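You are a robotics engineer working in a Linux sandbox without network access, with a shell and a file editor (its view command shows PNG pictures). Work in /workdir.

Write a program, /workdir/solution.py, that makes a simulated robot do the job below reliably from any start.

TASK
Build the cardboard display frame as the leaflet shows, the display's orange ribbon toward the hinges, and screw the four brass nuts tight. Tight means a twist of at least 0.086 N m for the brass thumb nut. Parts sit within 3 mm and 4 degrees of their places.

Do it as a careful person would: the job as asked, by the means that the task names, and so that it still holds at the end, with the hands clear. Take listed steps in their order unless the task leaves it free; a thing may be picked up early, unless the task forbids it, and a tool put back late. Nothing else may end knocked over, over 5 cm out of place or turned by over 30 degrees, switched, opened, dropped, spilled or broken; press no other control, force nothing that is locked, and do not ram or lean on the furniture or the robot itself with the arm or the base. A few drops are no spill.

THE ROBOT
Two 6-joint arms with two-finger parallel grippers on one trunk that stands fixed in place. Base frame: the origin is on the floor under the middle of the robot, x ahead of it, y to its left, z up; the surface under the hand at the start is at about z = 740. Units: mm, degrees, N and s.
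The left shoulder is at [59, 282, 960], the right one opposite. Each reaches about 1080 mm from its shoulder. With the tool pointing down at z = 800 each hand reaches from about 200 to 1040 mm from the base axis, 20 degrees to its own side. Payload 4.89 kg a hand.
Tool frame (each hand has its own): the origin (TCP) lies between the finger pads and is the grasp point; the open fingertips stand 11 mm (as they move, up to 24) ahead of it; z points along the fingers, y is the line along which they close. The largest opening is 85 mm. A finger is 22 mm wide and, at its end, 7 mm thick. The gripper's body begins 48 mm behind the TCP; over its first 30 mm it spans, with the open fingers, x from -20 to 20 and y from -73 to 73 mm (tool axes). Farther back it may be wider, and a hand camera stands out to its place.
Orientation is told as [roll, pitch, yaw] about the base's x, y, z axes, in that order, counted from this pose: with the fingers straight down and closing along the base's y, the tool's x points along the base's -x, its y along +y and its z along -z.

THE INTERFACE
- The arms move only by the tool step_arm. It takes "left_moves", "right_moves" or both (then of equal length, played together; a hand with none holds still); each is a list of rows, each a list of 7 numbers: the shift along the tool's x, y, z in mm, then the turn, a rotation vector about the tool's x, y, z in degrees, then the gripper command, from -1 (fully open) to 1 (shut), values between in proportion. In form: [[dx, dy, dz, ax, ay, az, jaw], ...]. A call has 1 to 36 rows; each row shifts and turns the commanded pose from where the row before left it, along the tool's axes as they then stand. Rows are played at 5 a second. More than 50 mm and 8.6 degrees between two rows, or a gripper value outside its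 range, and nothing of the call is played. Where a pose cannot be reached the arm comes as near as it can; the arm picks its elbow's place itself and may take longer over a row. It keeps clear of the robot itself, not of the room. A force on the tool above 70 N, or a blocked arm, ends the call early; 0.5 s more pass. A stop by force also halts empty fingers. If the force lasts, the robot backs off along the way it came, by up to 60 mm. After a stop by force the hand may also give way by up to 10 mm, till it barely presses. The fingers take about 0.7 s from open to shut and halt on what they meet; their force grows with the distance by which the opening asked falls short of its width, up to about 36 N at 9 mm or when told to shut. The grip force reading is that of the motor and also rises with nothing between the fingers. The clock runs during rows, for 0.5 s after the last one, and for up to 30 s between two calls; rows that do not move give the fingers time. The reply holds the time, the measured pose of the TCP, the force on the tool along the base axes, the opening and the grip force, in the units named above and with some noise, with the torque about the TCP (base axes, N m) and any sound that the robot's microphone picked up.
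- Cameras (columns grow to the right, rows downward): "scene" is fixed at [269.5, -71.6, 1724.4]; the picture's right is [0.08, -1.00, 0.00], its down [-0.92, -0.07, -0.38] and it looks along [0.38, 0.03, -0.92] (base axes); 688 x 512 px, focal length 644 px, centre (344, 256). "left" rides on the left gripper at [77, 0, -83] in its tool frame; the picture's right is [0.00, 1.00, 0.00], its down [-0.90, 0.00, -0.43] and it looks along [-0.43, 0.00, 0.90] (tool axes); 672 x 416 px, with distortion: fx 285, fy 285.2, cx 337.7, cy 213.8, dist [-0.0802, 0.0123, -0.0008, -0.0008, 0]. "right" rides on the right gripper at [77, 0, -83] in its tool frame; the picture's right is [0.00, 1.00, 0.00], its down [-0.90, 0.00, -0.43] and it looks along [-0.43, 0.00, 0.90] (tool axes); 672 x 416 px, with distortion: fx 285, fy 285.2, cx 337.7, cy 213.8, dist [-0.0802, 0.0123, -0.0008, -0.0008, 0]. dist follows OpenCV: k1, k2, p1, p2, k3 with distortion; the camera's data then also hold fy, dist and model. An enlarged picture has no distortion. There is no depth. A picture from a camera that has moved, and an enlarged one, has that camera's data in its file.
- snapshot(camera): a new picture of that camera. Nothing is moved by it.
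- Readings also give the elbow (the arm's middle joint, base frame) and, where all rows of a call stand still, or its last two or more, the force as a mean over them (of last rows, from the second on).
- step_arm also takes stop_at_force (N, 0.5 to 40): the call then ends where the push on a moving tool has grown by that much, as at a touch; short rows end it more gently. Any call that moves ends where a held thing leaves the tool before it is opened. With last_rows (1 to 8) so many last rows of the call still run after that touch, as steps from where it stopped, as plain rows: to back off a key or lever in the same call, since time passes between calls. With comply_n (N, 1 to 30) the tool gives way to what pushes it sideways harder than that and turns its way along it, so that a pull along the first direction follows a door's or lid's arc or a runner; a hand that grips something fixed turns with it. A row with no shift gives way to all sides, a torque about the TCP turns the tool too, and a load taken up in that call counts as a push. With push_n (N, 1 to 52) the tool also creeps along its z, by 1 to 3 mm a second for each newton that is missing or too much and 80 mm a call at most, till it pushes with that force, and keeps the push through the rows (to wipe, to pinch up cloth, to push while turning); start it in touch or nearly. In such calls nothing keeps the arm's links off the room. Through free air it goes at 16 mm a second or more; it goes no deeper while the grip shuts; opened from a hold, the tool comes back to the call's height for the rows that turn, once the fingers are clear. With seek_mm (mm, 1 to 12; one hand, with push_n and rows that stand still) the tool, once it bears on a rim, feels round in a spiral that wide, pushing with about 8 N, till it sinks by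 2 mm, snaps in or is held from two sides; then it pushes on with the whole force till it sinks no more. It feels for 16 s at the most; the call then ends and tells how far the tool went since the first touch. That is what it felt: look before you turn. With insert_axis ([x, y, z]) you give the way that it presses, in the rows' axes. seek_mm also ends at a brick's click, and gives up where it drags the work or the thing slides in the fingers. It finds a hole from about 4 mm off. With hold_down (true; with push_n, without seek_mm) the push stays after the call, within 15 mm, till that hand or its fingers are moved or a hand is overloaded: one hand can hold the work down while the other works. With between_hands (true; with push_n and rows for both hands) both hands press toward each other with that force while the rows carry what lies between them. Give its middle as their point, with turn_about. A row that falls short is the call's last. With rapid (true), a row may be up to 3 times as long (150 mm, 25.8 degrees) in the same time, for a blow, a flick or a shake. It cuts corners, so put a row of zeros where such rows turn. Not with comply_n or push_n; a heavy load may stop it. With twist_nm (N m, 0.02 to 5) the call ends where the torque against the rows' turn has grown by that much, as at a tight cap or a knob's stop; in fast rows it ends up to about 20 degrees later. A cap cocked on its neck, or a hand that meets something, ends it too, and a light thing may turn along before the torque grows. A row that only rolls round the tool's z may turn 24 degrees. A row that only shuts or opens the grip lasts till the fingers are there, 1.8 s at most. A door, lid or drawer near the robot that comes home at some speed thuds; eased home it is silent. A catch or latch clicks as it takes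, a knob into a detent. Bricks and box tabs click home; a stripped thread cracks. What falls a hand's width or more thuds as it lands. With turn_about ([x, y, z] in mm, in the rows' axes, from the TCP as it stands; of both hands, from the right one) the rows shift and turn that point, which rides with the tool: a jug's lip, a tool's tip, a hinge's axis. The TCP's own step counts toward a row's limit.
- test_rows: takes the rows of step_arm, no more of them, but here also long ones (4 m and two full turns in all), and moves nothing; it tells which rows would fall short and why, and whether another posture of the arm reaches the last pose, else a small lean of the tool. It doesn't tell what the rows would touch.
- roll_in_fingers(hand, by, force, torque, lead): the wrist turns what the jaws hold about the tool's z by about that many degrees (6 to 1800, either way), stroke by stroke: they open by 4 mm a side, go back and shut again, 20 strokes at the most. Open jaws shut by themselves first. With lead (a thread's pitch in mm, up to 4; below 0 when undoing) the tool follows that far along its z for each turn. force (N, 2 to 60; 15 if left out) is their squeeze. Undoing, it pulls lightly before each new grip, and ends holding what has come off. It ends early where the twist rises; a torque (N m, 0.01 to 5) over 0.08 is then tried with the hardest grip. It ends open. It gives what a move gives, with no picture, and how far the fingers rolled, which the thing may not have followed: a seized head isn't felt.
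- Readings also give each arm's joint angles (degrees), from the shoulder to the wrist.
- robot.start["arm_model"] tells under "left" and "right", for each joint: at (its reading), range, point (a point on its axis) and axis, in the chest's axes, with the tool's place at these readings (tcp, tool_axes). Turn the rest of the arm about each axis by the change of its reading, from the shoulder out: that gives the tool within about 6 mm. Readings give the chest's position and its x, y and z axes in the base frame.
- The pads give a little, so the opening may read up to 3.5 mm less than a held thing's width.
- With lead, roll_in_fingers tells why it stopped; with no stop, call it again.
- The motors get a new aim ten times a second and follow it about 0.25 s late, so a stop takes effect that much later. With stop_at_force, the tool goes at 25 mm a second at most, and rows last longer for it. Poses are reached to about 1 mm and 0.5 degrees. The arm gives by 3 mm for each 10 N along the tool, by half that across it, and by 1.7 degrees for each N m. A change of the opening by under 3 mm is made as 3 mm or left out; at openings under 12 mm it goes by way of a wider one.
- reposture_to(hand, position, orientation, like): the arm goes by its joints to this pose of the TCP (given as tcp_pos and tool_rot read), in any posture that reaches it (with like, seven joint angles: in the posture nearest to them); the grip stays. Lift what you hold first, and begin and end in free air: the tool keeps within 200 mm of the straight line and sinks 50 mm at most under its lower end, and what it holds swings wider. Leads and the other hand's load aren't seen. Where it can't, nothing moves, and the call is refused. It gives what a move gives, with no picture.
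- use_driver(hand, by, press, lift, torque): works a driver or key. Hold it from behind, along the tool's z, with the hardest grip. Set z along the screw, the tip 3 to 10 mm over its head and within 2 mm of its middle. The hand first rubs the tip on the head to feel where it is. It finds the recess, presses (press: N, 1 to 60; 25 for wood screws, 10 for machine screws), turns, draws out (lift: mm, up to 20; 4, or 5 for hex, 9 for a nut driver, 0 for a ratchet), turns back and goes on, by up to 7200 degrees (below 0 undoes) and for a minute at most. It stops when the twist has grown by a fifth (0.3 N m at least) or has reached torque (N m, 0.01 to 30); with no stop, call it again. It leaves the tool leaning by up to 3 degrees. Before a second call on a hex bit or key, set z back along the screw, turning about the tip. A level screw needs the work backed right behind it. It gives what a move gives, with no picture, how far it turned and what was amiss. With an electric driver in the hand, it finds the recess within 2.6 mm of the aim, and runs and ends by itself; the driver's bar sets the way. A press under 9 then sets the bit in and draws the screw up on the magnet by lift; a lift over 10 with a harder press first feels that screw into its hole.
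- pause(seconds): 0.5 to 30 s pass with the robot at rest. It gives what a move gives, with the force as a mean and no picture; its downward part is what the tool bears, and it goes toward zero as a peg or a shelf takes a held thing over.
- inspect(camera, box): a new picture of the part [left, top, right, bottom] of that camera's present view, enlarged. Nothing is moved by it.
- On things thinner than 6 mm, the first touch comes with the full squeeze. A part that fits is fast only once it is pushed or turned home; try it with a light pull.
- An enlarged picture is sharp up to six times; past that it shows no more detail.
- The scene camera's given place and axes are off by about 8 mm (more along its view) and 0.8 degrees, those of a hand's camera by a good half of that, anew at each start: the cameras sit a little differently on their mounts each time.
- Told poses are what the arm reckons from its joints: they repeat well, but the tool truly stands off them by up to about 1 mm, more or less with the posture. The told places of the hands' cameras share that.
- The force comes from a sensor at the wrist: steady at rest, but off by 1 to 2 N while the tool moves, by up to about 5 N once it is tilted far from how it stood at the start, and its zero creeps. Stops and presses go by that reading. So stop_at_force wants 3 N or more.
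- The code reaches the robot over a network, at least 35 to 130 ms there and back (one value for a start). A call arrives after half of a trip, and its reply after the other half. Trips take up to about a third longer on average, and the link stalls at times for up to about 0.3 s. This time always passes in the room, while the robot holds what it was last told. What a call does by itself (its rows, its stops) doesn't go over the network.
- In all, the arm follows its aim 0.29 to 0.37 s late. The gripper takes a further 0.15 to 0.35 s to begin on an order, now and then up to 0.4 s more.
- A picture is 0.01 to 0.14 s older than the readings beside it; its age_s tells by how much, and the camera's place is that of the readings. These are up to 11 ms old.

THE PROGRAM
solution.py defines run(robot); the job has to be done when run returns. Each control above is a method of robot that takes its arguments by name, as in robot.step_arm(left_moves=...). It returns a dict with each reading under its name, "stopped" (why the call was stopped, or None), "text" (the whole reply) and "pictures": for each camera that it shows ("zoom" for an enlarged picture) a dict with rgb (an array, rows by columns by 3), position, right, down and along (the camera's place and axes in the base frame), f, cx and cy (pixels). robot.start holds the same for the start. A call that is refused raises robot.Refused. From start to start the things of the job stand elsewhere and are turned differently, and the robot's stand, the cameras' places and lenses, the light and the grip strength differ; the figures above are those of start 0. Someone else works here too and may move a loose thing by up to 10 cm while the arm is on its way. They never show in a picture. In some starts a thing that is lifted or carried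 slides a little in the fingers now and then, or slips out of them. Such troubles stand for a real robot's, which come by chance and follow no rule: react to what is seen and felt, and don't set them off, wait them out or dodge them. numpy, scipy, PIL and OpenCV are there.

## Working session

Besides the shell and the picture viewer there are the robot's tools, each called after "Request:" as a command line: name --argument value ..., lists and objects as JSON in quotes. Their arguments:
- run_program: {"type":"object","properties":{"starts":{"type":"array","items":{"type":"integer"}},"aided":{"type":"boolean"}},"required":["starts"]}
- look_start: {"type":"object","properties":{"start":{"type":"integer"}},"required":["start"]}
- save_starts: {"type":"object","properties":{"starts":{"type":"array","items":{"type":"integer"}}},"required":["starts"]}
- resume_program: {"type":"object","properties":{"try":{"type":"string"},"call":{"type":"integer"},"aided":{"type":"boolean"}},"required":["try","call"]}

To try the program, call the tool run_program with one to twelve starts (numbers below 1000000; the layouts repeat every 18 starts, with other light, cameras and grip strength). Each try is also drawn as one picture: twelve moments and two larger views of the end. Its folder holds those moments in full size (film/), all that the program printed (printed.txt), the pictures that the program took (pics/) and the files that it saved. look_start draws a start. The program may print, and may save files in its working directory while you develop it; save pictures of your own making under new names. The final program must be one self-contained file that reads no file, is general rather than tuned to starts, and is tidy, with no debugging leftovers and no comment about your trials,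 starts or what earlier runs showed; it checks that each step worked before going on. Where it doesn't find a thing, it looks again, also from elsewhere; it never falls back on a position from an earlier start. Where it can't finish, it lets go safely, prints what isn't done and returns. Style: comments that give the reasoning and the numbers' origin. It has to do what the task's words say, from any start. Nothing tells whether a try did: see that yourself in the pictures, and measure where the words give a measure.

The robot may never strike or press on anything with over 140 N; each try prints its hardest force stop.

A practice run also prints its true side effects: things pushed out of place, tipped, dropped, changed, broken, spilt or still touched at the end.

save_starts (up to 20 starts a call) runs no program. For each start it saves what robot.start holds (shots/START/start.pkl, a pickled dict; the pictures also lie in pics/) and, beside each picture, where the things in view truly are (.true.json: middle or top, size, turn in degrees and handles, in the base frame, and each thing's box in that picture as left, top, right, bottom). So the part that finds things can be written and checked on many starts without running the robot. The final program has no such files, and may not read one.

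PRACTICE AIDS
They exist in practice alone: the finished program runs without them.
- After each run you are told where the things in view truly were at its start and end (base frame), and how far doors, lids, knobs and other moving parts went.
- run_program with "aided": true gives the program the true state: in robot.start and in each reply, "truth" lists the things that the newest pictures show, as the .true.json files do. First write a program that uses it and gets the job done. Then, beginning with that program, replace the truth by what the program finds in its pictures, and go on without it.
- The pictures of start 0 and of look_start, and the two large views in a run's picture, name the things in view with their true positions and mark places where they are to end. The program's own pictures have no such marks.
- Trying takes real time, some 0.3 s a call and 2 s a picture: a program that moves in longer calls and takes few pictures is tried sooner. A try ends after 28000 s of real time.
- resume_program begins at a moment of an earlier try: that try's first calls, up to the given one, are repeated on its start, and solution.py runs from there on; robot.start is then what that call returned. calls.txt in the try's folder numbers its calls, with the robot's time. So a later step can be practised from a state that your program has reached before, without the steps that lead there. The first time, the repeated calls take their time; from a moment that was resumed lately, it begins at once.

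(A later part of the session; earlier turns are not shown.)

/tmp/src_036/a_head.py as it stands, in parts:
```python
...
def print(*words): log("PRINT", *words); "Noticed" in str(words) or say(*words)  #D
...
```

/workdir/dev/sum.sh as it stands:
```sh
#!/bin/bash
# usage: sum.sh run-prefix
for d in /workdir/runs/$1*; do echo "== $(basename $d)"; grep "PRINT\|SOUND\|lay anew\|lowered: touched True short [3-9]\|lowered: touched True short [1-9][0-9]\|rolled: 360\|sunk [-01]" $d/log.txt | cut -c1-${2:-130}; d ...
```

Request:
run_program --starts '[312,313,314,315,316,317,318,319,320,321,322,323]'

```text
start 312: the program ran to its end; ended at 1035 s after 692 calls; force stops 0; side effects: none; picture: runs/045_start312/film.png
truly, at the start (base frame, mm): oak back plate middle [701.0, -11.0, 756.0], turned -52.0 degrees; brown spacer sheet middle [495.0, 46.0, 754.0], turned -42.0 degrees; brown spacer sheet middle [852.0, -108.0, 754.0], turned -45.0 degrees; white frame sheet middle [775.0, -187.0, 754.0], turned -46.0 degrees; white frame sheet middle [570.0, 126.0, 754.0], turned -42.0 degrees; green bezel sheet middle [646.0, 206.0, 754.0], turned -43.0 degrees; display panel middle [803.0, 79.0, 747.0], turned 147.0 degrees; brass thumb nut middle [646.0, -202.0, 746.0], turned -19.0 degrees; brass thumb nut middle [537.0, -65.0, 746.0], turned 35.0 degrees; brass thumb nut middle [565.0, -87.0, 746.0], turned -83.0 degrees; brass thumb nut middle [521.0, -111.0, 746.0], turned 3.0 degrees; sheet rest middle [814.0, -148.0, 746.0], turned -44.0 degrees; peg strip middle [622.0, -78.0, 747.0], turned -45.0 degrees; sheet rest middle [570.0, 126.0, 746.0], turned -43.0 degrees; mailer left inner wall middle [909.0, -308.0, 741.0], turned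 to 0.0 degrees (shut 90.0, open 0.0); mailer left wall top middle [933.0, -332.0, 741.0], turned to 0.0 degrees (shut 90.0, open 0.0)
truly, at the end (base frame, mm): oak back plate middle [701.0, -12.0, 756.0], turned -55.0 degrees; brown spacer sheet middle [696.0, -16.0, 749.0], turned -55.0 degrees; brown spacer sheet middle [696.0, -16.0, 752.0], turned -55.0 degrees; white frame sheet middle [695.0, -16.0, 759.0], turned -55.0 degrees; white frame sheet middle [695.0, -17.0, 756.0], turned -55.0 degrees; green bezel sheet middle [695.0, -17.0, 763.0], turned -55.0 degrees; display panel middle [696.0, -16.0, 754.0], turned -55.0 degrees; brass thumb nut middle [709.0, -90.0, 771.0], turned 172.0 degrees; brass thumb nut middle [681.0, 57.0, 771.0], turned 135.0 degrees; brass thumb nut middle [631.0, 21.0, 771.0], turned 29.0 degrees; brass thumb nut middle [760.0, -54.0, 771.0], turned -177.0 degrees; door middle [511.0, 864.0, 999.0], turned to 0.0 degrees (shut 0.0, open 100.0)
truly, parts that move: mailer left inner wall turns from 90 (shut) to 0 (open) degrees: 0 at the start, 0 to 0 on the way, 0 at the end; mailer left wall top turns from 90 (shut) to 0 (open) degrees: 0 at the start, 0 to 0 on the way, 0 at the end; mailer left front ear turns from 90 (shut) to 0 (open) degrees: -0 at the start, -0 to -0 on the way, -0 at the end; door turns from 0 (shut) to 100 (open) degrees: 0 at the start, 0 to 0 on the way, 0 at the end
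The frame is built and its four nuts are tight.

start 313: the program ran to its end; ended at 1015 s after 667 calls; force stops 0; side effects: none; picture: runs/045_start313/film.png
truly, at the start (base frame, mm): oak back plate middle [730.0, 33.0, 756.0], turned -37.0 degrees; brown spacer sheet middle [516.0, 92.0, 754.0], turned -44.0 degrees; brown spacer sheet middle [930.0, -32.0, 754.0], turned -48.0 degrees; white frame sheet middle [849.0, -107.0, 754.0], turned -49.0 degrees; white frame sheet middle [595.0, 169.0, 754.0], turned -44.0 degrees; green bezel sheet middle [673.0, 246.0, 754.0], turned -45.0 degrees; display panel middle [811.0, 139.0, 747.0], turned -37.0 degrees; brass thumb nut middle [654.0, -118.0, 746.0], turned -140.0 degrees; brass thumb nut middle [711.0, -154.0, 746.0], turned -45.0 degrees; brass thumb nut middle [547.0, -44.0, 746.0], turned -76.0 degrees; brass thumb nut middle [581.0, -72.0, 746.0], turned 152.0 degrees; sheet rest middle [595.0, 169.0, 746.0], turned -45.0 degrees; frame leaflet middle [910.0, 258.0, 873.0], turned -44.0 degrees; peg strip middle [658.0, -42.0, 747.0], turned -45.0 degrees; mailer left inner wall middle [945.0, -273.0, 741.0], turned to 0.0 degrees (shut 90.0, open 0.0); mailer left front ear middle [939.0, -390.0, 741.0], turned to -0.0 degrees (shut 90.0, open 0.0)
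truly, at the end (base frame, mm): oak back plate middle [733.0, 32.0, 756.0], turned -39.0 degrees; brown spacer sheet middle [727.0, 26.0, 752.0], turned -39.0 degrees; brown spacer sheet middle [727.0, 26.0, 749.0], turned -39.0 degrees; white frame sheet middle [728.0, 26.0, 759.0], turned -39.0 degrees; white frame sheet middle [727.0, 26.0, 756.0], turned -39.0 degrees; green bezel sheet middle [727.0, 26.0, 763.0], turned -39.0 degrees; display panel middle [727.0, 26.0, 754.0], turned -39.0 degrees; brass thumb nut middle [694.0, 93.0, 771.0], turned -28.0 degrees; brass thumb nut middle [655.0, 44.0, 771.0], turned 63.0 degrees; brass thumb nut middle [800.0, 7.0, 771.0], turned -16.0 degrees; brass thumb nut middle [761.0, -41.0, 771.0], turned -136.0 degrees; sheet rest middle [595.0, 169.0, 746.0], turned -45.0 degrees
truly, parts that move: mailer left inner wall turns from 90 (shut) to 0 (open) degrees: 0 at the start, 0 to 0 on the way, 0 at the end; mailer left front ear turns from 90 (shut) to 0 (open) degrees: -0 at the start, -0 to -0 on the way, -0 at the end; mailer left wall top turns from 90 (shut) to 0 (open) degrees: 0 at the start, 0 to 0 on the way, 0 at the end
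The frame is built and its four nuts are tight.

start 314: the program ran to its end; ended at 1057 s after 685 calls; force stops 0; side effects: none; picture: runs/045_start314/film.png
truly, at the start (base frame, mm): oak back plate middle [660.0, -40.0, 756.0], turned -45.0 degrees; brown spacer sheet middle [447.0, 16.0, 754.0], turned -49.0 degrees; brown spacer sheet middle [853.0, -95.0, 754.0], turned -46.0 degrees; white frame sheet middle [776.0, -173.0, 754.0], turned -47.0 degrees; white frame sheet middle [532.0, 86.0, 754.0], turned -49.0 degrees; green bezel sheet middle [617.0, 156.0, 754.0], turned -50.0 degrees; display panel middle [735.0, 24.0, 747.0], turned -39.0 degrees; brass thumb nut middle [674.0, -177.0, 746.0], turned 77.0 degrees; brass thumb nut middle [600.0, -216.0, 746.0], turned 9.0 degrees; brass thumb nut middle [590.0, -85.0, 746.0], turned 120.0 degrees; brass thumb nut middle [487.0, -112.0, 746.0], turned -148.0 degrees; sheet rest middle [532.0, 86.0, 746.0], turned -50.0 degrees; peg strip middle [587.0, -113.0, 747.0], turned -45.0 degrees; mailer left inner wall middle [874.0, -344.0, 741.0], turned to 0.0 degrees (shut 90.0, open 0.0); mailer left front ear middle [869.0, -461.0, 741.0], turned to -0.0 degrees (shut 90.0, open 0.0); sheet rest middle [814.0, -134.0, 746.0], turned -45.0 degrees
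truly, at the end (base frame, mm): oak back plate middle [661.0, -40.0, 756.0], turned -47.0 degrees; brown spacer sheet middle [655.0, -46.0, 749.0], turned -47.0 degrees; brown spacer sheet middle [655.0, -46.0, 752.0], turned -47.0 degrees; white frame sheet middle [655.0, -46.0, 759.0], turned -47.0 degrees; white frame sheet middle [655.0, -45.0, 756.0], turned -47.0 degrees; green bezel sheet middle [655.0, -46.0, 763.0], turned -47.0 degrees; display panel middle [655.0, -46.0, 754.0], turned -47.0 degrees; brass thumb nut middle [586.0, -17.0, 771.0], turned -121.0 degrees; brass thumb nut middle [724.0, -74.0, 771.0], turned 129.0 degrees; brass thumb nut middle [679.0, -116.0, 771.0], turned -171.0 degrees; brass thumb nut middle [631.0, 25.0, 771.0], turned -62.0 degrees; door middle [475.0, 829.0, 999.0], turned to 0.0 degrees (shut 0.0, open 100.0)
truly, parts that move: mailer left inner wall turns from 90 (shut) to 0 (open) degrees: 0 at the start, 0 to 0 on the way, 0 at the end; mailer left front ear turns from 90 (shut) to 0 (open) degrees: -0 at the start, -0 to -0 on the way, -0 at the end; door turns from 0 (shut) to 100 (open) degrees: 0 at the start, 0 to 0 on the way, 0 at the end; mailer left wall top turns from 90 (shut) to 0 (open) degrees: 0 at the start, 0 to 0 on the way, 0 at the end
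The frame is built and its four nuts are tight.

start 315: the program ran to its end; ended at 1046 s after 684 calls; force stops 0; side effects: none; picture: runs/045_start315/film.png
truly, at the start (base frame, mm): oak back plate middle [693.0, 137.0, 756.0], turned -36.0 degrees; brown spacer sheet middle [457.0, 163.0, 754.0], turned -44.0 degrees; brown spacer sheet middle [854.0, 38.0, 754.0], turned -44.0 degrees; white frame sheet middle [780.0, -43.0, 754.0], turned -45.0 degrees; white frame sheet middle [535.0, 241.0, 754.0], turned -44.0 degrees; green bezel sheet middle [692.0, 305.0, 753.0], turned -42.0 degrees; display panel middle [773.0, 224.0, 747.0], turned -39.0 degrees; brass thumb nut middle [663.0, -36.0, 746.0], turned 137.0 degrees; brass thumb nut middle [695.0, -81.0, 746.0], turned 115.0 degrees; brass thumb nut middle [613.0, -28.0, 746.0], turned -48.0 degrees; brass thumb nut middle [545.0, 30.0, 746.0], turned 164.0 degrees; sheet rest middle [535.0, 241.0, 746.0], turned -45.0 degrees; peg strip middle [622.0, 64.0, 747.0], turned -45.0 degrees; sheet rest middle [817.0, -3.0, 746.0], turned -43.0 degrees
truly, at the end (base frame, mm): oak back plate middle [694.0, 136.0, 756.0], turned -37.0 degrees; brown spacer sheet middle [689.0, 130.0, 749.0], turned -37.0 degrees; brown spacer sheet middle [689.0, 130.0, 752.0], turned -37.0 degrees; white frame sheet middle [689.0, 130.0, 756.0], turned -37.0 degrees; white frame sheet middle [689.0, 130.0, 759.0], turned -37.0 degrees; green bezel sheet middle [689.0, 130.0, 763.0], turned -37.0 degrees; display panel middle [689.0, 130.0, 754.0], turned -37.0 degrees; brass thumb nut middle [762.0, 114.0, 771.0], turned -94.0 degrees; brass thumb nut middle [616.0, 146.0, 771.0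], turned -109.0 degrees; brass thumb nut middle [654.0, 196.0, 771.0], turned 80.0 degrees; brass thumb nut middle [725.0, 64.0, 771.0], turned -95.0 degrees; sheet rest middle [536.0, 241.0, 746.0], turned -45.0 degrees
truly, parts that move: mailer left inner wall turns from 90 (shut) to 0 (open) degrees: 0 at the start, 0 to 0 on the way, 0 at the end; mailer left wall top turns from 90 (shut) to 0 (open) degrees: 0 at the start, 0 to 0 on the way, 0 at the end; mailer left outer wall turns from 90 (shut) to 0 (open) degrees: -0 at the start, -0 to -0 on the way, -0 at the end
The frame is built and its four nuts are tight.

start 316: the program ran to its end; ended at 1039 s after 701 calls; force stops 0; side effects: none; picture: runs/045_start316/film.png
truly, at the start (base frame, mm): oak back plate middle [730.0, 30.0, 756.0], turned -45.0 degrees; brown spacer sheet middle [539.0, 88.0, 754.0], turned -44.0 degrees; brown spacer sheet middle [890.0, -83.0, 754.0], turned -52.0 degrees; white frame sheet middle [804.0, -152.0, 754.0], turned -53.0 degrees; white frame sheet middle [617.0, 166.0, 754.0], turned -44.0 degrees; green bezel sheet middle [746.0, 186.0, 754.0], turned 145.0 degrees; display panel middle [806.0, 106.0, 747.0], turned -42.0 degrees; brass thumb nut middle [910.0, 45.0, 746.0], turned -15.0 degrees; brass thumb nut middle [564.0, -30.0, 746.0], turned -43.0 degrees; brass thumb nut middle [617.0, -108.0, 746.0], turned 40.0 degrees; brass thumb nut middle [601.0, -64.0, 746.0], turned 83.0 degrees; sheet rest middle [617.0, 166.0, 746.0], turned -45.0 degrees; peg strip middle [658.0, -42.0, 747.0], turned -45.0 degrees; frame leaflet middle [1008.0, 216.0, 873.0], turned -43.0 degrees; sheet rest middle [847.0, -118.0, 746.0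], turned -51.0 degrees
truly, at the end (base frame, mm): oak back plate middle [734.0, 29.0, 756.0], turned -48.0 degrees; brown spacer sheet middle [729.0, 24.0, 752.0], turned -48.0 degrees; brown spacer sheet middle [729.0, 25.0, 749.0], turned -48.0 degrees; white frame sheet middle [729.0, 24.0, 756.0], turned -48.0 degrees; white frame sheet middle [728.0, 24.0, 759.0], turned -48.0 degrees; green bezel sheet middle [729.0, 24.0, 763.0], turned 132.0 degrees; display panel middle [729.0, 25.0, 754.0], turned -48.0 degrees; brass thumb nut middle [750.0, -47.0, 771.0], turned 80.0 degrees; brass thumb nut middle [660.0, 54.0, 771.0], turned 51.0 degrees; brass thumb nut middle [706.0, 95.0, 771.0], turned 142.0 degrees; brass thumb nut middle [797.0, -6.0, 771.0], turned -164.0 degrees; sheet rest middle [616.0, 165.0, 746.0], turned -45.0 degrees
truly, parts that move: mailer left inner wall turns from 90 (shut) to 0 (open) degrees: 0 at the start, 0 to 0 on the way, 0 at the end; mailer left wall top turns from 90 (shut) to 0 (open) degrees: 0 at the start, 0 to 0 on the way, 0 at the end
The frame is built and its four nuts are tight.

start 317: the program ran to its end; ended at 1141 s after 776 calls; force stops 0; side effects: none; picture: runs/045_start317/film.png
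truly, at the start (base frame, mm): oak back plate middle [645.0, 102.0, 756.0], turned -41.0 degrees; brown spacer sheet middle [434.0, 147.0, 754.0], turned -44.0 degrees; brown spacer sheet middle [840.0, 10.0, 754.0], turned -44.0 degrees; white frame sheet middle [765.0, -70.0, 754.0], turned -45.0 degrees; white frame sheet middle [512.0, 224.0, 754.0], turned -45.0 degrees; green bezel sheet middle [702.0, 231.0, 755.0], turned -51.0 degrees; display panel middle [735.0, 177.0, 747.0], turned -42.0 degrees; brass thumb nut middle [645.0, 330.0, 746.0], turned 32.0 degrees; brass thumb nut middle [840.0, 143.0, 746.0], turned -45.0 degrees; brass thumb nut middle [582.0, -11.0, 754.0], turned 100.0 degrees; brass thumb nut middle [685.0, -107.0, 746.0], turned 40.0 degrees; peg strip middle [543.0, 5.0, 747.0], turned -29.0 degrees; frame leaflet middle [888.0, 309.0, 873.0], turned -52.0 degrees; sheet rest middle [512.0, 224.0, 746.0], turned -46.0 degrees; sheet rest middle [802.0, -30.0, 746.0], turned -43.0 degrees; mailer left inner wall middle [874.0, -202.0, 741.0], turned to 0.0 degrees (shut 90.0, open 0.0)
truly, at the end (base frame, mm): oak back plate middle [647.0, 103.0, 756.0], turned -43.0 degrees; brown spacer sheet middle [641.0, 97.0, 752.0], turned -43.0 degrees; brown spacer sheet middle [642.0, 98.0, 749.0], turned -43.0 degrees; white frame sheet middle [642.0, 98.0, 756.0], turned -43.0 degrees; white frame sheet middle [642.0, 98.0, 759.0], turned -43.0 degrees; green bezel sheet middle [642.0, 98.0, 763.0], turned -43.0 degrees; display panel middle [642.0, 97.0, 754.0], turned -43.0 degrees; brass thumb nut middle [670.0, 28.0, 771.0], turned 106.0 degrees; brass thumb nut middle [712.0, 73.0, 771.0], turned 59.0 degrees; brass thumb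 nut middle [613.0, 167.0, 771.0], turned 136.0 degrees; brass thumb nut middle [571.0, 122.0, 771.0], turned 142.0 degrees; sheet rest middle [512.0, 224.0, 746.0], turned -46.0 degrees
truly, parts that move: mailer left inner wall turns from 90 (shut) to 0 (open) degrees: 0 at the start, 0 to 0 on the way, 0 at the end; mailer left wall top turns from 90 (shut) to 0 (open) degrees: 0 at the start, 0 to 0 on the way, 0 at the end; mailer left outer wall turns from 90 (shut) to 0 (open) degrees: -0 at the start, -0 to -0 on the way, -0 at the end
The display is not to be seen; it may lie under another part.
The frame is built and its four nuts are tight.

start 318: the program ran to its end; ended at 1160 s after 760 calls; force stops 0; side effects: none; picture: runs/045_start318/film.png
truly, at the start (base frame, mm): oak back plate middle [656.0, 16.0, 756.0], turned -43.0 degrees; brown spacer sheet middle [474.0, 84.0, 754.0], turned -43.0 degrees; brown spacer sheet middle [873.0, 0.0, 754.0], turned -41.0 degrees; white frame sheet middle [803.0, -85.0, 754.0], turned -42.0 degrees; white frame sheet middle [551.0, 162.0, 754.0], turned -44.0 degrees; green bezel sheet middle [668.0, 215.0, 753.0], turned -36.0 degrees; display panel middle [735.0, 140.0, 747.0], turned -41.0 degrees; brass thumb nut middle [683.0, -210.0, 746.0], turned -168.0 degrees; brass thumb nut middle [764.0, -193.0, 746.0], turned 86.0 degrees; brass thumb nut middle [522.0, -117.0, 746.0], turned -45.0 degrees; brass thumb nut middle [661.0, -138.0, 746.0], turned 111.0 degrees; sheet rest middle [551.0, 162.0, 746.0], turned -45.0 degrees; peg strip middle [587.0, -42.0, 747.0], turned -45.0 degrees; sheet rest middle [838.0, -43.0, 746.0], turned -40.0 degrees; frame leaflet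 middle [909.0, 242.0, 873.0], turned -46.0 degrees; mailer left inner wall middle [874.0, -273.0, 741.0], turned to 0.0 degrees (shut 90.0, open 0.0)
truly, at the end (base frame, mm): oak back plate middle [661.0, 15.0, 756.0], turned -46.0 degrees; brown spacer sheet middle [655.0, 9.0, 749.0], turned -46.0 degrees; brown spacer sheet middle [655.0, 9.0, 752.0], turned -46.0 degrees; white frame sheet middle [655.0, 9.0, 759.0], turned -46.0 degrees; white frame sheet middle [655.0, 9.0, 756.0], turned -46.0 degrees; green bezel sheet middle [655.0, 9.0, 763.0], turned -46.0 degrees; display panel middle [656.0, 9.0, 754.0], turned -47.0 degrees; brass thumb nut middle [630.0, 80.0, 771.0], turned -64.0 degrees; brass thumb nut middle [586.0, 37.0, 771.0], turned -90.0 degrees; brass thumb nut middle [680.0, -61.0, 771.0], turned 74.0 degrees; brass thumb nut middle [724.0, -18.0, 771.0], turned -140.0 degrees; sheet rest middle [552.0, 162.0, 746.0], turned -45.0 degrees
truly, parts that move: mailer left inner wall turns from 90 (shut) to 0 (open) degrees: 0 at the start, 0 to 0 on the way, 0 at the end; mailer left wall top turns from 90 (shut) to 0 (open) degrees: 0 at the start, 0 to 0 on the way, 0 at the end; mailer left outer wall turns from 90 (shut) to 0 (open) degrees: -0 at the start, -0 to -0 on the way, -0 at the end
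The frame is built and its four nuts are tight.

start 319: the program ran to its end; ended at 1158 s after 706 calls; force stops 0; side effects: none; picture: runs/045_start319/film.png
truly, at the start (base frame, mm): oak back plate middle [640.0, 12.0, 756.0], turned -38.0 degrees; brown spacer sheet middle [415.0, 56.0, 754.0], turned -47.0 degrees; brown spacer sheet middle [805.0, -87.0, 754.0], turned -40.0 degrees; white frame sheet middle [735.0, -172.0, 754.0], turned -41.0 degrees; white frame sheet middle [497.0, 129.0, 754.0], turned -47.0 degrees; green bezel sheet middle [579.0, 202.0, 754.0], turned -48.0 degrees; display panel middle [709.0, 105.0, 747.0], turned -51.0 degrees; brass thumb nut middle [616.0, -264.0, 746.0], turned -35.0 degrees; brass thumb nut middle [861.0, 5.0, 746.0], turned 4.0 degrees; brass thumb nut middle [425.0, -69.0, 746.0], turned 144.0 degrees; brass thumb nut middle [491.0, -140.0, 746.0], turned 29.0 degrees; sheet rest middle [497.0, 129.0, 746.0], turned -48.0 degrees; sheet rest middle [770.0, -130.0, 746.0], turned -39.0 degrees; peg strip middle [552.0, -78.0, 747.0], turned -45.0 degrees; mailer left inner wall middle [839.0, -308.0, 741.0], turned to 0.0 degrees (shut 90.0, open 0.0); computer box middle [902.0, -209.0, 748.0], turned -42.0 degrees
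truly, at the end (base frame, mm): oak back plate middle [642.0, 13.0, 756.0], turned -40.0 degrees; brown spacer sheet middle [637.0, 7.0, 749.0], turned -40.0 degrees; brown spacer sheet middle [637.0, 7.0, 752.0], turned -40.0 degrees; white frame sheet middle [637.0, 7.0, 756.0], turned -40.0 degrees; white frame sheet middle [637.0, 7.0, 759.0], turned -40.0 degrees; green bezel sheet middle [637.0, 7.0, 763.0], turned -40.0 degrees; display panel middle [637.0, 7.0, 754.0], turned -40.0 degrees; brass thumb nut middle [605.0, 74.0, 771.0], turned 72.0 degrees; brass thumb nut middle [669.0, -60.0, 771.0], turned 88.0 degrees; brass thumb nut middle [565.0, 27.0, 771.0], turned -134.0 degrees; brass thumb nut middle [709.0, -13.0, 771.0], turned -157.0 degrees; door middle [440.0, 864.0, 999.0], turned to 0.0 degrees (shut 0.0, open 100.0); sheet rest middle [497.0, 129.0, 746.0], turned -48.0 degrees
truly, parts that move: mailer left inner wall turns from 90 (shut) to 0 (open) degrees: 0 at the start, 0 to 0 on the way, 0 at the end; mailer left wall top turns from 90 (shut) to 0 (open) degrees: 0 at the start, 0 to 0 on the way, 0 at the end; door turns from 0 (shut) to 100 (open) degrees: 0 at the start, 0 to 0 on the way, 0 at the end; mailer left front ear turns from 90 (shut) to 0 (open) degrees: -0 at the start, -0 to -0 on the way, -0 at the end; mailer left lid wing turns from 90 (shut) to 0 (open) degrees: 0 at the start, 0 to 0 on the way, 0 at the end
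The frame is built and its four nuts are tight.

start 320: the program ran to its end; ended at 1076 s after 707 calls; force stops 0; side effects: none; picture: runs/045_start320/film.png
truly, at the start (base frame, mm): oak back plate middle [655.0, -30.0, 756.0], turned -51.0 degrees; brown spacer sheet middle [435.0, 7.0, 754.0], turned -44.0 degrees; brown spacer sheet middle [821.0, -137.0, 754.0], turned -49.0 degrees; white frame sheet middle [739.0, -210.0, 754.0], turned -50.0 degrees; white frame sheet middle [513.0, 84.0, 754.0], turned -44.0 degrees; green bezel sheet middle [592.0, 161.0, 754.0], turned -45.0 degrees; display panel middle [737.0, 56.0, 747.0], turned 114.0 degrees; brass thumb nut middle [616.0, -148.0, 754.0], turned -151.0 degrees; brass thumb nut middle [843.0, -58.0, 746.0], turned -10.0 degrees; brass thumb nut middle [527.0, -182.0, 746.0], turned -36.0 degrees; brass thumb nut middle [614.0, -220.0, 746.0], turned -128.0 degrees; sheet rest middle [513.0, 84.0, 746.0], turned -45.0 degrees; mailer left inner wall middle [874.0, -344.0, 741.0], turned to 0.0 degrees (shut 90.0, open 0.0); mailer left front ear middle [869.0, -461.0, 741.0], turned to -0.0 degrees (shut 90.0, open 0.0); mailer left wall top middle [898.0, -368.0, 741.0], turned to 0.0 degrees (shut 90.0, open 0.0); sheet rest middle [780.0, -173.0, 746.0], turned -48.0 degrees
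truly, at the end (base frame, mm): oak back plate middle [657.0, -29.0, 756.0], turned -53.0 degrees; brown spacer sheet middle [651.0, -34.0, 752.0], turned -53.0 degrees; brown spacer sheet middle [651.0, -34.0, 749.0], turned -53.0 degrees; white frame sheet middle [651.0, -34.0, 756.0], turned -53.0 degrees; white frame sheet middle [651.0, -34.0, 759.0], turned -53.0 degrees; green bezel sheet middle [651.0, -34.0, 763.0], turned -53.0 degrees; display panel middle [651.0, -34.0, 754.0], turned -54.0 degrees; brass thumb nut middle [635.0, 39.0, 771.0], turned -83.0 degrees; brass thumb nut middle [667.0, -107.0, 771.0], turned 92.0 degrees; brass thumb nut middle [585.0, 2.0, 771.0], turned 101.0 degrees; brass thumb nut middle [717.0, -70.0, 771.0], turned 7.0 degrees; door middle [475.0, 829.0, 999.0], turned to 0.0 degrees (shut 0.0, open 100.0)
truly, parts that move: mailer left inner wall turns from 90 (shut) to 0 (open) degrees: 0 at the start, 0 to 0 on the way, 0 at the end; mailer left front ear turns from 90 (shut) to 0 (open) degrees: -0 at the start, -0 to -0 on the way, -0 at the end; mailer left wall top turns from 90 (shut) to 0 (open) degrees: 0 at the start, 0 to 0 on the way, 0 at the end; door turns from 0 (shut) to 100 (open) degrees: 0 at the start, 0 to 0 on the way, 0 at the end
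The frame is built and its four nuts are tight.

start 321: the program ran to its end; ended at 1231 s after 771 calls; force stops 0; side effects: none; picture: runs/045_start321/film.png
truly, at the start (base frame, mm): oak back plate middle [745.0, 35.0, 756.0], turned -47.0 degrees; brown spacer sheet middle [519.0, 87.0, 754.0], turned -49.0 degrees; brown spacer sheet middle [890.0, -85.0, 754.0], turned -42.0 degrees; white frame sheet middle [817.0, -168.0, 754.0], turned -43.0 degrees; white frame sheet middle [605.0, 156.0, 754.0], turned -50.0 degrees; green bezel sheet middle [802.0, 180.0, 753.0], turned 135.0 degrees; display panel middle [880.0, 85.0, 747.0], turned 138.0 degrees; brass thumb nut middle [756.0, -205.0, 746.0], turned -118.0 degrees; brass thumb nut middle [568.0, -83.0, 746.0], turned 72.0 degrees; brass thumb nut middle [637.0, -110.0, 746.0], turned -112.0 degrees; brass thumb nut middle [652.0, -88.0, 746.0], turned -174.0 degrees; peg strip middle [659.0, -37.0, 747.0], turned -43.0 degrees; sheet rest middle [605.0, 156.0, 746.0], turned -51.0 degrees; frame leaflet middle [959.0, 267.0, 873.0], turned -46.0 degrees; sheet rest middle [853.0, -126.0, 746.0], turned -41.0 degrees
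truly, at the end (base frame, mm): oak back plate middle [745.0, 32.0, 756.0], turned -49.0 degrees; brown spacer sheet middle [739.0, 27.0, 752.0], turned -49.0 degrees; brown spacer sheet middle [739.0, 27.0, 749.0], turned -49.0 degrees; white frame sheet middle [739.0, 27.0, 756.0], turned -49.0 degrees; white frame sheet middle [739.0, 27.0, 759.0], turned -49.0 degrees; green bezel sheet middle [739.0, 27.0, 763.0], turned 131.0 degrees; display panel middle [739.0, 27.0, 754.0], turned -48.0 degrees; brass thumb nut middle [718.0, 99.0, 771.0], turned 18.0 degrees; brass thumb nut middle [671.0, 58.0, 771.0], turned 167.0 degrees; brass thumb nut middle [807.0, -4.0, 771.0], turned -14.0 degrees; brass thumb nut middle [760.0, -44.0, 771.0], turned -39.0 degrees; sheet rest middle [605.0, 156.0, 746.0], turned -51.0 degrees
truly, parts that move: mailer left inner wall turns from 90 (shut) to 0 (open) degrees: 0 at the start, 0 to 0 on the way, 0 at the end; mailer left wall top turns from 90 (shut) to 0 (open) degrees: 0 at the start, 0 to 0 on the way, 0 at the end
The frame is built and its four nuts are tight.

start 322: the program ran to its end; ended at 1071 s after 674 calls; force stops 0; side effects: none; picture: runs/045_start322/film.png
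truly, at the start (base frame, mm): oak back plate middle [629.0, 11.0, 756.0], turned -46.0 degrees; brown spacer sheet middle [429.0, 59.0, 754.0], turned -45.0 degrees; brown spacer sheet middle [755.0, -136.0, 754.0], turned -51.0 degrees; white frame sheet middle [670.0, -206.0, 754.0], turned -52.0 degrees; white frame sheet middle [509.0, 135.0, 754.0], turned -45.0 degrees; green bezel sheet middle [588.0, 211.0, 754.0], turned -46.0 degrees; display panel middle [764.0, 66.0, 747.0], turned -38.0 degrees; brass thumb nut middle [413.0, -28.0, 746.0], turned -114.0 degrees; brass thumb nut middle [489.0, -89.0, 746.0], turned -112.0 degrees; brass thumb nut middle [835.0, -58.0, 746.0], turned 152.0 degrees; brass thumb nut middle [519.0, 1.0, 746.0], turned -152.0 degrees; sheet rest middle [509.0, 135.0, 746.0], turned -46.0 degrees; sheet rest middle [712.0, -171.0, 746.0], turned -50.0 degrees; mailer left inner wall middle [839.0, -308.0, 741.0], turned to 0.0 degrees (shut 90.0, open 0.0); frame leaflet middle [804.0, 238.0, 873.0], turned -45.0 degrees; mailer left wall top middle [863.0, -332.0, 741.0], turned to 0.0 degrees (shut 90.0, open 0.0)
truly, at the end (base frame, mm): oak back plate middle [629.0, 11.0, 756.0], turned -46.0 degrees; brown spacer sheet middle [624.0, 5.0, 749.0], turned -46.0 degrees; brown spacer sheet middle [624.0, 6.0, 752.0], turned -46.0 degrees; white frame sheet middle [624.0, 6.0, 756.0], turned -46.0 degrees; white frame sheet middle [624.0, 6.0, 759.0], turned -46.0 degrees; green bezel sheet middle [623.0, 6.0, 763.0], turned -46.0 degrees; display panel middle [624.0, 5.0, 754.0], turned -46.0 degrees; brass thumb nut middle [599.0, 76.0, 771.0], turned -10.0 degrees; brass thumb nut middle [554.0, 33.0, 771.0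], turned -10.0 degrees; brass thumb nut middle [693.0, -22.0, 771.0], turned -89.0 degrees; brass thumb nut middle [649.0, -65.0, 771.0], turned -81.0 degrees; door middle [440.0, 864.0, 999.0], turned to 0.0 degrees (shut 0.0, open 100.0); sheet rest middle [509.0, 135.0, 746.0], turned -46.0 degrees
truly, parts that move: mailer left inner wall turns from 90 (shut) to 0 (open) degrees: 0 at the start, 0 to 0 on the way, 0 at the end; mailer left wall top turns from 90 (shut) to 0 (open) degrees: 0 at the start, 0 to 0 on the way, 0 at the end; mailer left front ear turns from 90 (shut) to 0 (open) degrees: -0 at the start, -0 to -0 on the way, -0 at the end; mailer left outer wall turns from 90 (shut) to 0 (open) degrees: -0 at the start, -0 to -0 on the way, -0 at the end; door turns from 0 (shut) to 100 (open) degrees: 0 at the start, 0 to 0 on the way, 0 at the end; mailer left lid wing turns from 90 (shut) to 0 (open) degrees: 0 at the start, 0 to 0 on the way, 0 at the end
The frame is built and its four nuts are tight.

start 323: the program ran to its end; ended at 1216 s after 729 calls; force stops 0; side effects: none; picture: runs/045_start323/film.png
truly, at the start (base frame, mm): oak back plate middle [686.0, 42.0, 756.0], turned -44.0 degrees; brown spacer sheet middle [488.0, 120.0, 754.0], turned -43.0 degrees; brown spacer sheet middle [874.0, -31.0, 754.0], turned -44.0 degrees; white frame sheet middle [799.0, -111.0, 754.0], turned -45.0 degrees; white frame sheet middle [566.0, 198.0, 754.0], turned -44.0 degrees; green bezel sheet middle [643.0, 276.0, 754.0], turned -45.0 degrees; display panel middle [751.0, 128.0, 747.0], turned -38.0 degrees; brass thumb nut middle [823.0, 143.0, 746.0], turned -87.0 degrees; brass thumb nut middle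 [543.0, 10.0, 746.0], turned 136.0 degrees; brass thumb nut middle [576.0, -109.0, 746.0], turned 145.0 degrees; brass thumb nut middle [692.0, -113.0, 746.0], turned -139.0 degrees; peg strip middle [622.0, -7.0, 747.0], turned -45.0 degrees; sheet rest middle [566.0, 198.0, 746.0], turned -45.0 degrees; sheet rest middle [837.0, -71.0, 746.0], turned -43.0 degrees; frame leaflet middle [934.0, 254.0, 873.0], turned -48.0 degrees
truly, at the end (base frame, mm): oak back plate middle [686.0, 41.0, 756.0], turned -49.0 degrees; brown spacer sheet middle [681.0, 36.0, 749.0], turned -49.0 degrees; brown spacer sheet middle [681.0, 37.0, 752.0], turned -49.0 degrees; white frame sheet middle [681.0, 36.0, 759.0], turned -49.0 degrees; white frame sheet middle [681.0, 36.0, 756.0], turned -49.0 degrees; green bezel sheet middle [681.0, 36.0, 763.0], turned -49.0 degrees; display panel middle [680.0, 37.0, 754.0], turned -49.0 degrees; brass thumb nut middle [702.0, -35.0, 771.0], turned -80.0 degrees; brass thumb nut middle [748.0, 6.0, 771.0], turned -132.0 degrees; brass thumb nut middle [659.0, 108.0, 771.0], turned -122.0 degrees; brass thumb nut middle [612.0, 67.0, 771.0], turned -27.0 degrees; sheet rest middle [566.0, 198.0, 746.0], turned -45.0 degrees
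truly, parts that move: mailer left inner wall turns from 90 (shut) to 0 (open) degrees: 0 at the start, 0 to 0 on the way, 0 at the end; mailer left wall top turns from 90 (shut) to 0 (open) degrees: 0 at the start, 0 to 0 on the way, 0 at the end
The frame is built and its four nuts are tight.
```

```bash
cd /workdir; bash dev/sum.sh 045; ls runs/045_start323/film; python -c "
from PIL import Image
print(Image.open('runs/045_start323/film.png').size)"
```

```text
== 045_start312
212/65    lowered: touched True short 5.7 entered 20.8 [[0.28, 0.08], [0.28, 0.08], [0.28, 0.09], [0.28, 0.09]]
540/171 PRINT Noticed: the nut is no longer where it was seen.
1035/230 PRINT The frame is built and its four nuts are tight.
== 045_start313
123/35    lowered: touched True short 20.8 entered 1.8 [[-0.66, -0.12], [-0.73, -0.12], [-0.66, 0.01], [-0.73, 0.01]]
1015/213 PRINT The frame is built and its four nuts are tight.
== 045_start314
426/145    lay anew [710.08  34.38 773.75] yaw -105.00 tilt 180.00 nut [710.3   35.16 747.69] yaw -0.02 tilt 1.32
1057/219 PRINT The frame is built and its four nuts are tight.
== 045_start315
1046/219 PRINT The frame is built and its four nuts are tight.
== 045_start316
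442/149    lay anew [796.27  90.41 769.12] yaw -135.00 tilt 170.00 nut [798.5   92.47 748.07] yaw -0.11 tilt 2.29
1039/223 PRINT The frame is built and its four nuts are tight.
== 045_start317
213/88 PRINT The display is not to be seen; it may lie under another part.
243/92 PRINT Noticed: stopped in row 1 (left hand): the held thing left the tool; the commanded pose is now the measured one.
647/221    lay anew [738.42 155.5  769.16] yaw -120.00 tilt 180.00 nut [736.18 152.23 748.05] yaw 0.21 tilt 1.65
1141/271 PRINT The frame is built and its four nuts are tight.
== 045_start318
120/35    lowered: touched True short 20.2 entered 0.7 [[-0.71, 0.41], [-0.66, 0.41], [-0.71, 0.31], [-0.66, 0.31]]
230/70 PRINT Noticed: the display is no longer where it was seen.
663/199    lay anew [521.69 -54.52 769.23] yaw -75.00 tilt 180.00 nut [523.39 -60.74 748.66] yaw 0.13 tilt 2.44
1160/249 PRINT The frame is built and its four nuts are tight.
== 045_start319
338/113    lowered: touched True short 4.6 entered 2.5 [[-0.64, 0.29], [-0.24, 0.29], [-0.64, -0.51], [-0.24, -0.51]]
539/170 PRINT Noticed: no nut lies where one seemed to be.
1158/229 PRINT The frame is built and its four nuts are tight.
== 045_start320
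556/175 PRINT Noticed: no nut lies where one seemed to be.
1076/234 PRINT The frame is built and its four nuts are tight.
== 045_start321
210/64 PRINT Noticed: the display is no longer where it was seen.
337/101    lowered: touched True short 11.1 entered 1.8 [[-0.45, -0.63], [-0.57, -0.63], [-0.45, -0.4], [-0.57, -0.4]]
645/193    lay anew [588.71 -42.27 770.16] yaw 120.00 tilt 155.00 nut [596.26 -55.21 750.86] yaw 17.57 tilt 113.80
679/202    lay anew [623.83 -75.85 769.36] yaw -67.51 tilt 140.00 nut [627.56 -84.97 750.46] yaw -7.17 tilt 11.59
1231/252 PRINT The frame is built and its four nuts are tight.
== 045_start322
216/65    lowered: touched True short 6.5 entered 20.0 [[0.88, -0.51], [0.73, -0.51], [0.88, -0.14], [0.73, -0.14]]
1071/213 PRINT The frame is built and its four nuts are tight.
== 045_start323
441/143 PRINT Noticed: no nut lies where one seemed to be.
473/160 PRINT Noticed: the nut is no longer where it was seen.
1216/243 PRINT The frame is built and its four nuts are tight.
00_0s.png
01_40s.png
02_78s.png
03_133s.png
04_189s.png
05_264s.png
06_372s.png
07_519s.png
08_680s.png
09_872s.png
10_1057s.png
11_1216s.png
(1280, 1000)
```

View /workdir/runs/045_start323/film.png

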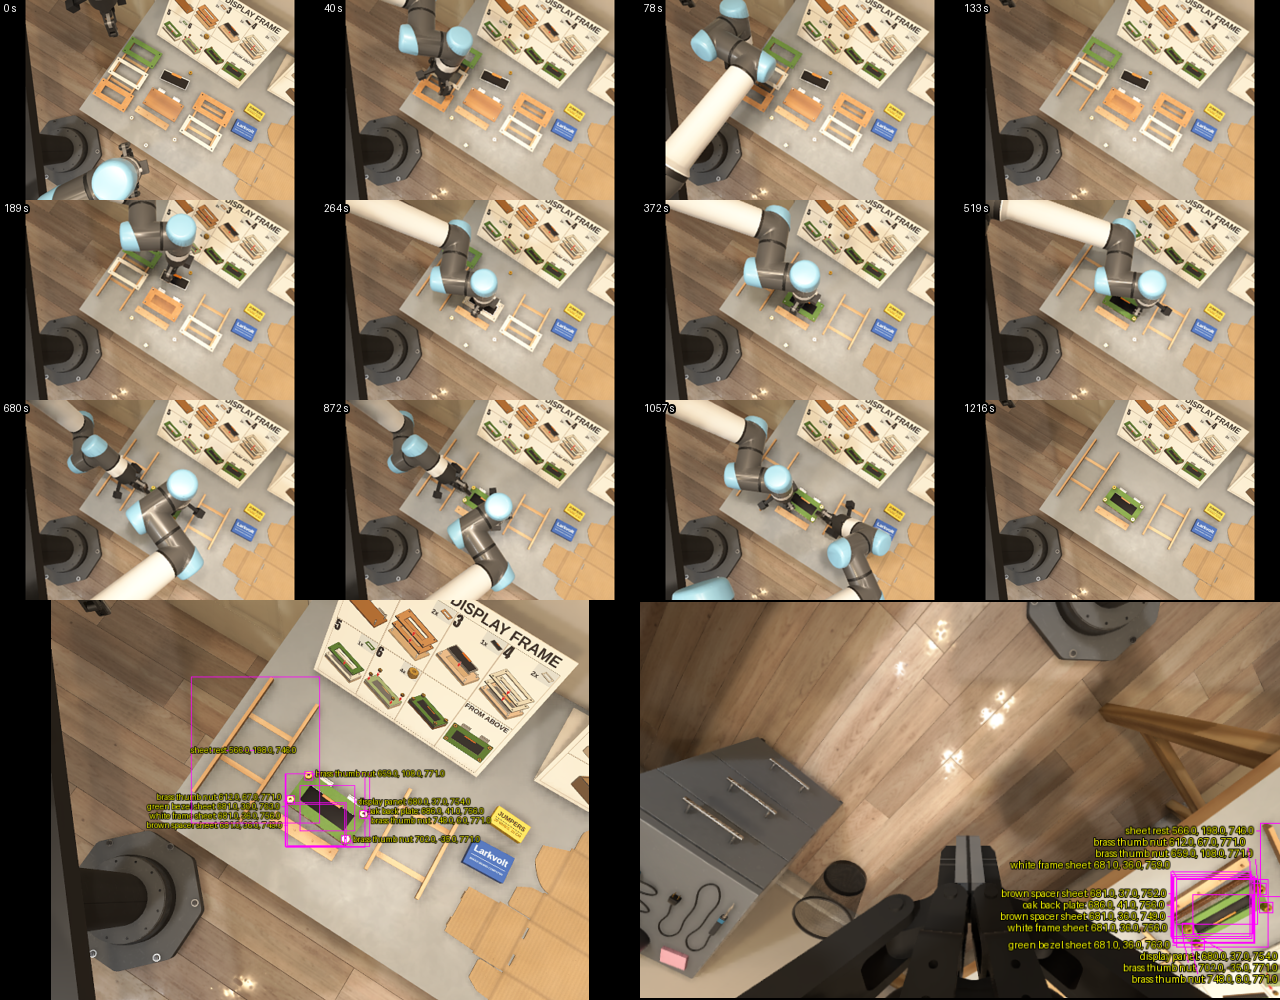

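```bash
cd /workdir; for r in 319 320 323; do echo "== $r"; grep "spots\|crossing\|PRINT\|overview" runs/045_start$r/log.txt | cut -c1-170; done; grep -c None runs/045_*/log.txt; for r in runs/045_*; do echo $(basename $r) $(grep -c "final" $r/log.txt); done
```

```text
== 319
5/9 overview plate [651.32  14.01 735.25] yaw -37.15 tilt 0.07
355/130 overview plate [650.51  14.39 739.84] yaw -37.17 tilt 0.07
355/130 spots [[631.0, -254.0], [441.0, -62.0], [507.0, -132.0], [936.0, 194.0], [872.0, 12.0]]
372/137    crossing [ 615.7 -264.   749. ] miss 0.0
428/149    crossing [424.5 -68.6 749. ] miss 0.4
481/161    crossing [ 490.3 -139.4  750.5] miss 0.1
539/170 PRINT Noticed: no nut lies where one seemed to be.
548/179 overview plate [650.42  14.29 740.64] yaw -38.59 tilt 0.06
548/179 spots [[872.0, 12.0], [937.0, 194.0]]
567/186    crossing [861.2   5.6 749. ] miss 0.2
1158/229 PRINT The frame is built and its four nuts are tight.
== 320
5/9 overview plate [633.51 -31.89 739.54] yaw -51.42 tilt 0.05
367/133 overview plate [632.92 -32.97 745.08] yaw -51.36 tilt 0.07
367/133 spots [[601.0, -145.0], [512.0, -179.0], [598.0, -217.0], [951.0, 138.0], [824.0, -57.0]]
384/140    crossing [ 616.1 -146.7  756.7] miss 0.0
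439/152    crossing [ 527.1 -181.5  750.1] miss 0.3
495/164    crossing [ 614.5 -219.5  750.4] miss 0.1
556/175 PRINT Noticed: no nut lies where one seemed to be.
565/184 overview plate [634.11 -32.84 744.78] yaw -53.24 tilt 0.06
565/184 spots [[824.0, -57.0], [951.0, 138.0]]
583/191    crossing [843.1 -57.4 750. ] miss 0.3
1076/234 PRINT The frame is built and its four nuts are tight.
== 323
5/9 overview plate [672.89  49.86 756.25] yaw -44.80 tilt 0.04
364/127 overview plate [672.15  48.23 763.35] yaw -44.93 tilt 0.06
364/127 spots [[819.0, 157.0], [282.0, -160.0], [534.0, 26.0], [567.0, -95.0], [684.0, -101.0], [932.0, 304.0]]
382/134    crossing [823.  142.4 750.3] miss 0.4
441/143 PRINT Noticed: no nut lies where one seemed to be.
450/152 overview plate [672.03  47.45 764.55] yaw -44.84 tilt 0.05
450/152 spots [[534.0, 26.0], [567.0, -95.0], [684.0, -101.0], [932.0, 304.0], [282.0, -160.0]]
469/159    crossing [543.   10.2 750. ] miss 0.3
473/160 PRINT Noticed: the nut is no longer where it was seen.
482/169 overview plate [672.04  47.44 764.6 ] yaw -44.84 tilt 0.05
482/169 spots [[478.0, 32.0], [567.0, -95.0], [684.0, -101.0], [932.0, 304.0], [282.0, -160.0]]
501/176    crossing [486.3  16.2 750.6] miss 0.2
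564/188    crossing [ 575.3 -109.4  750.7] miss 0.2
618/200    crossing [ 692.4 -113.4  750.6] miss 0.2
1216/243 PRINT The frame is built and its four nuts are tight.
runs/045_start312/log.txt:0
runs/045_start313/log.txt:0
runs/045_start314/log.txt:0
runs/045_start315/log.txt:0
runs/045_start316/log.txt:0
runs/045_start317/log.txt:0
runs/045_start318/log.txt:0
runs/045_start319/log.txt:0
runs/045_start320/log.txt:0
runs/045_start321/log.txt:0
runs/045_start322/log.txt:0
runs/045_start323/log.txt:0
045_start312 4
045_start313 4
045_start314 4
045_start315 4
045_start316 4
045_start317 4
045_start318 4
045_start319 8
045_start320 4
045_start321 6
045_start322 4
045_start323 8
```

```bash
cd /workdir; for r in 319 321 323; do echo "== $r"; grep "final\|nut on stud" runs/045_start$r/log.txt | tail -18 | cut -c1-170; done
```

```text
== 319
525/166    nut on stud 0 [ 0.27 -0.01 29.63] yaw 38.40 tilt 1.02 share 0.96 off expected [-0.07 -0.11  0.65]
608/191    nut on stud 1 [ 0.72 -0.57 28.75] yaw 38.56 tilt 1.63 share 0.96 off expected [-0.34 -0.34  0.94]
632/198    nut on stud 0 [-0.15 -0.29 27.96] yaw 38.46 tilt 1.97 share 0.96 off expected [-0.29 -0.13  0.96]
718/198    final ['fingers rolled: 63.0', 'strokes: 2', 'stopped: the twist at the wrist rose to the torque asked for']
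728/202    nut on stud 0 [ 0.35 -0.5  24.96] yaw 38.59 tilt 1.63 share 0.97 off expected [-0.04 -0.61 -2.04]
732/206    nut on stud 1 [ 0.01 -0.07 27.67] yaw 38.56 tilt 2.14 share 0.96 off expected [-0.03 -0.06  0.67]
823/206    final ['fingers rolled: 240.0', 'strokes: 3']
843/206    final ['fingers rolled: 1.0', 'strokes: 2', 'stopped: the twist at the wrist rose to the torque asked for']
864/206    final ['fingers rolled: 60.0', 'strokes: 3']
874/210    nut on stud 1 [ 0.36 -0.32 25.24] yaw 39.14 tilt 1.62 share 0.93 off expected [ 0.08 -0.47 -1.76]
899/217    nut on stud 2 [ 0.35 -0.29 28.48] yaw 39.09 tilt 1.79 share 0.93 off expected [ 0.09 -0.45  1.48]
1002/217    final ['fingers rolled: 240.0', 'strokes: 4']
1019/217    final ['fingers rolled: 1.0', 'strokes: 2', 'stopped: the twist at the wrist rose to the torque asked for']
1040/217    final ['fingers rolled: 60.0', 'strokes: 3']
1049/221    nut on stud 2 [ 0.   -0.23 25.66] yaw 39.75 tilt 1.66 share 0.91 off expected [-0.15 -0.18 -1.34]
1054/225    nut on stud 3 [ 0.53 -0.49 28.62] yaw 39.75 tilt 1.38 share 0.96 off expected [ 0.09 -0.72  1.62]
1139/225    final ['fingers rolled: 38.0', 'strokes: 2', 'stopped: the twist at the wrist rose to the torque asked for']
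1149/229    nut on stud 3 [ 0.21 -0.42 26.14] yaw 39.83 tilt 0.83 share 0.87 off expected [-0.1  -0.46 -0.86]
== 321
505/160    nut on stud 3 [ 0.06 -0.36 27.75] yaw 46.96 tilt 1.76 share 0.92 off expected [ 0.15 -0.14 -0.13]
562/172    nut on stud 2 [ 0.69 -0.2  28.23] yaw 47.45 tilt 2.04 share 0.94 off expected [ 0.36 -0.57  0.58]
618/184    nut on stud 0 [ 0.5  -0.16 29.1 ] yaw 48.18 tilt 1.62 share 0.92 off expected [-0.24 -0.11  1.52]
745/214    nut on stud 1 [ 0.32 -0.04 28.89] yaw 48.37 tilt 1.48 share 0.96 off expected [-0.13 -0.16  0.22]
769/221    nut on stud 0 [-0.02 -0.32 27.91] yaw 48.45 tilt 2.27 share 0.89 off expected [-0.25 -0.2   0.91]
852/221    final ['fingers rolled: 39.0', 'strokes: 2', 'stopped: the twist at the wrist rose to the torque asked for']
861/225    nut on stud 0 [ 0.16 -0.16 25.3 ] yaw 48.44 tilt 1.79 share 0.90 off expected [-0.01 -0.23 -1.7 ]
866/229    nut on stud 1 [-0.01 -0.14 27.6 ] yaw 48.50 tilt 2.61 share 0.89 off expected [-0.11 -0.09  0.6 ]
955/229    final ['fingers rolled: 240.0', 'strokes: 3']
976/229    final ['fingers rolled: 1.0', 'strokes: 2', 'stopped: the twist at the wrist rose to the torque asked for']
992/229    final ['fingers rolled: 9.0', 'strokes: 2', 'stopped: the twist at the wrist rose to the torque asked for']
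1002/233    nut on stud 1 [ 0.23 -0.17 25.  ] yaw 49.21 tilt 1.95 share 0.87 off expected [ 0.02 -0.29 -2.  ]
1027/240    nut on stud 2 [ 0.55 -0.22 28.91] yaw 49.40 tilt 1.91 share 0.94 off expected [ 0.19 -0.56  1.91]
1113/240    final ['fingers rolled: 39.0', 'strokes: 2', 'stopped: the twist at the wrist rose to the torque asked for']
1124/244    nut on stud 2 [-0.01 -0.19 25.79] yaw 49.62 tilt 1.80 share 0.94 off expected [-0.15 -0.12 -1.21]
1129/248    nut on stud 3 [ 0.2  -0.47 27.95] yaw 49.68 tilt 1.20 share 0.94 off expected [-0.23 -0.46  0.95]
1211/248    final ['fingers rolled: 1.0', 'strokes: 2', 'stopped: the twist at the wrist rose to the torque asked for']
1221/252    nut on stud 3 [-0.13 -0.29 25.24] yaw 49.09 tilt 0.97 share 0.96 off expected [-0.3  -0.09 -1.76]
== 323
606/193    nut on stud 3 [ 0.83 -0.16 28.04] yaw 45.37 tilt 2.60 share 0.87 off expected [-0.01 -0.14 -0.56]
663/205    nut on stud 2 [ 1.45  1.16 28.13] yaw 45.18 tilt 2.82 share 0.83 off expected [-0.13 -0.62  0.77]
685/212    nut on stud 0 [-0.3  -0.38 28.52] yaw 45.97 tilt 2.14 share 0.93 off expected [-0.48 -0.05  1.52]
770/212    final ['fingers rolled: 77.0', 'strokes: 2', 'stopped: the twist at the wrist rose to the torque asked for']
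780/216    nut on stud 0 [-0.13  0.01 26.36] yaw 46.73 tilt 1.61 share 0.92 off expected [-0.08  0.1  -0.64]
785/220    nut on stud 1 [-0.18  0.21 28.31] yaw 46.75 tilt 2.18 share 0.94 off expected [0.03 0.27 1.31]
872/220    final ['fingers rolled: 240.0', 'strokes: 3']
892/220    final ['fingers rolled: 0.0', 'strokes: 2', 'stopped: the twist at the wrist rose to the torque asked for']
909/220    final ['fingers rolled: 20.0', 'strokes: 2', 'stopped: the twist at the wrist rose to the torque asked for']
919/224    nut on stud 1 [ 0.03 -0.04 26.37] yaw 47.90 tilt 1.55 share 0.90 off expected [-0.01 -0.05 -0.63]
945/231    nut on stud 2 [ 0.05 -0.31 28.28] yaw 47.93 tilt 2.32 share 0.97 off expected [-0.2  -0.25  1.28]
1057/231    final ['fingers rolled: 240.0', 'strokes: 5']
1074/231    final ['fingers rolled: 20.0', 'strokes: 2', 'stopped: the twist at the wrist rose to the torque asked for']
1093/231    final ['fingers rolled: 46.0', 'strokes: 2', 'stopped: the twist at the wrist rose to the torque asked for']
1102/235    nut on stud 2 [-0.32  0.03 25.24] yaw 48.70 tilt 1.74 share 0.93 off expected [-0.19  0.26 -1.76]
1108/239    nut on stud 3 [ 0.09 -0.37 27.96] yaw 48.68 tilt 1.83 share 0.94 off expected [-0.22 -0.31  0.96]
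1195/239    final ['fingers rolled: 53.0', 'strokes: 2', 'stopped: the twist at the wrist rose to the torque asked for']
1206/243    nut on stud 3 [-0.23 -0.09 25.34] yaw 48.90 tilt 1.35 share 0.94 off expected [-0.22  0.11 -1.66]
```

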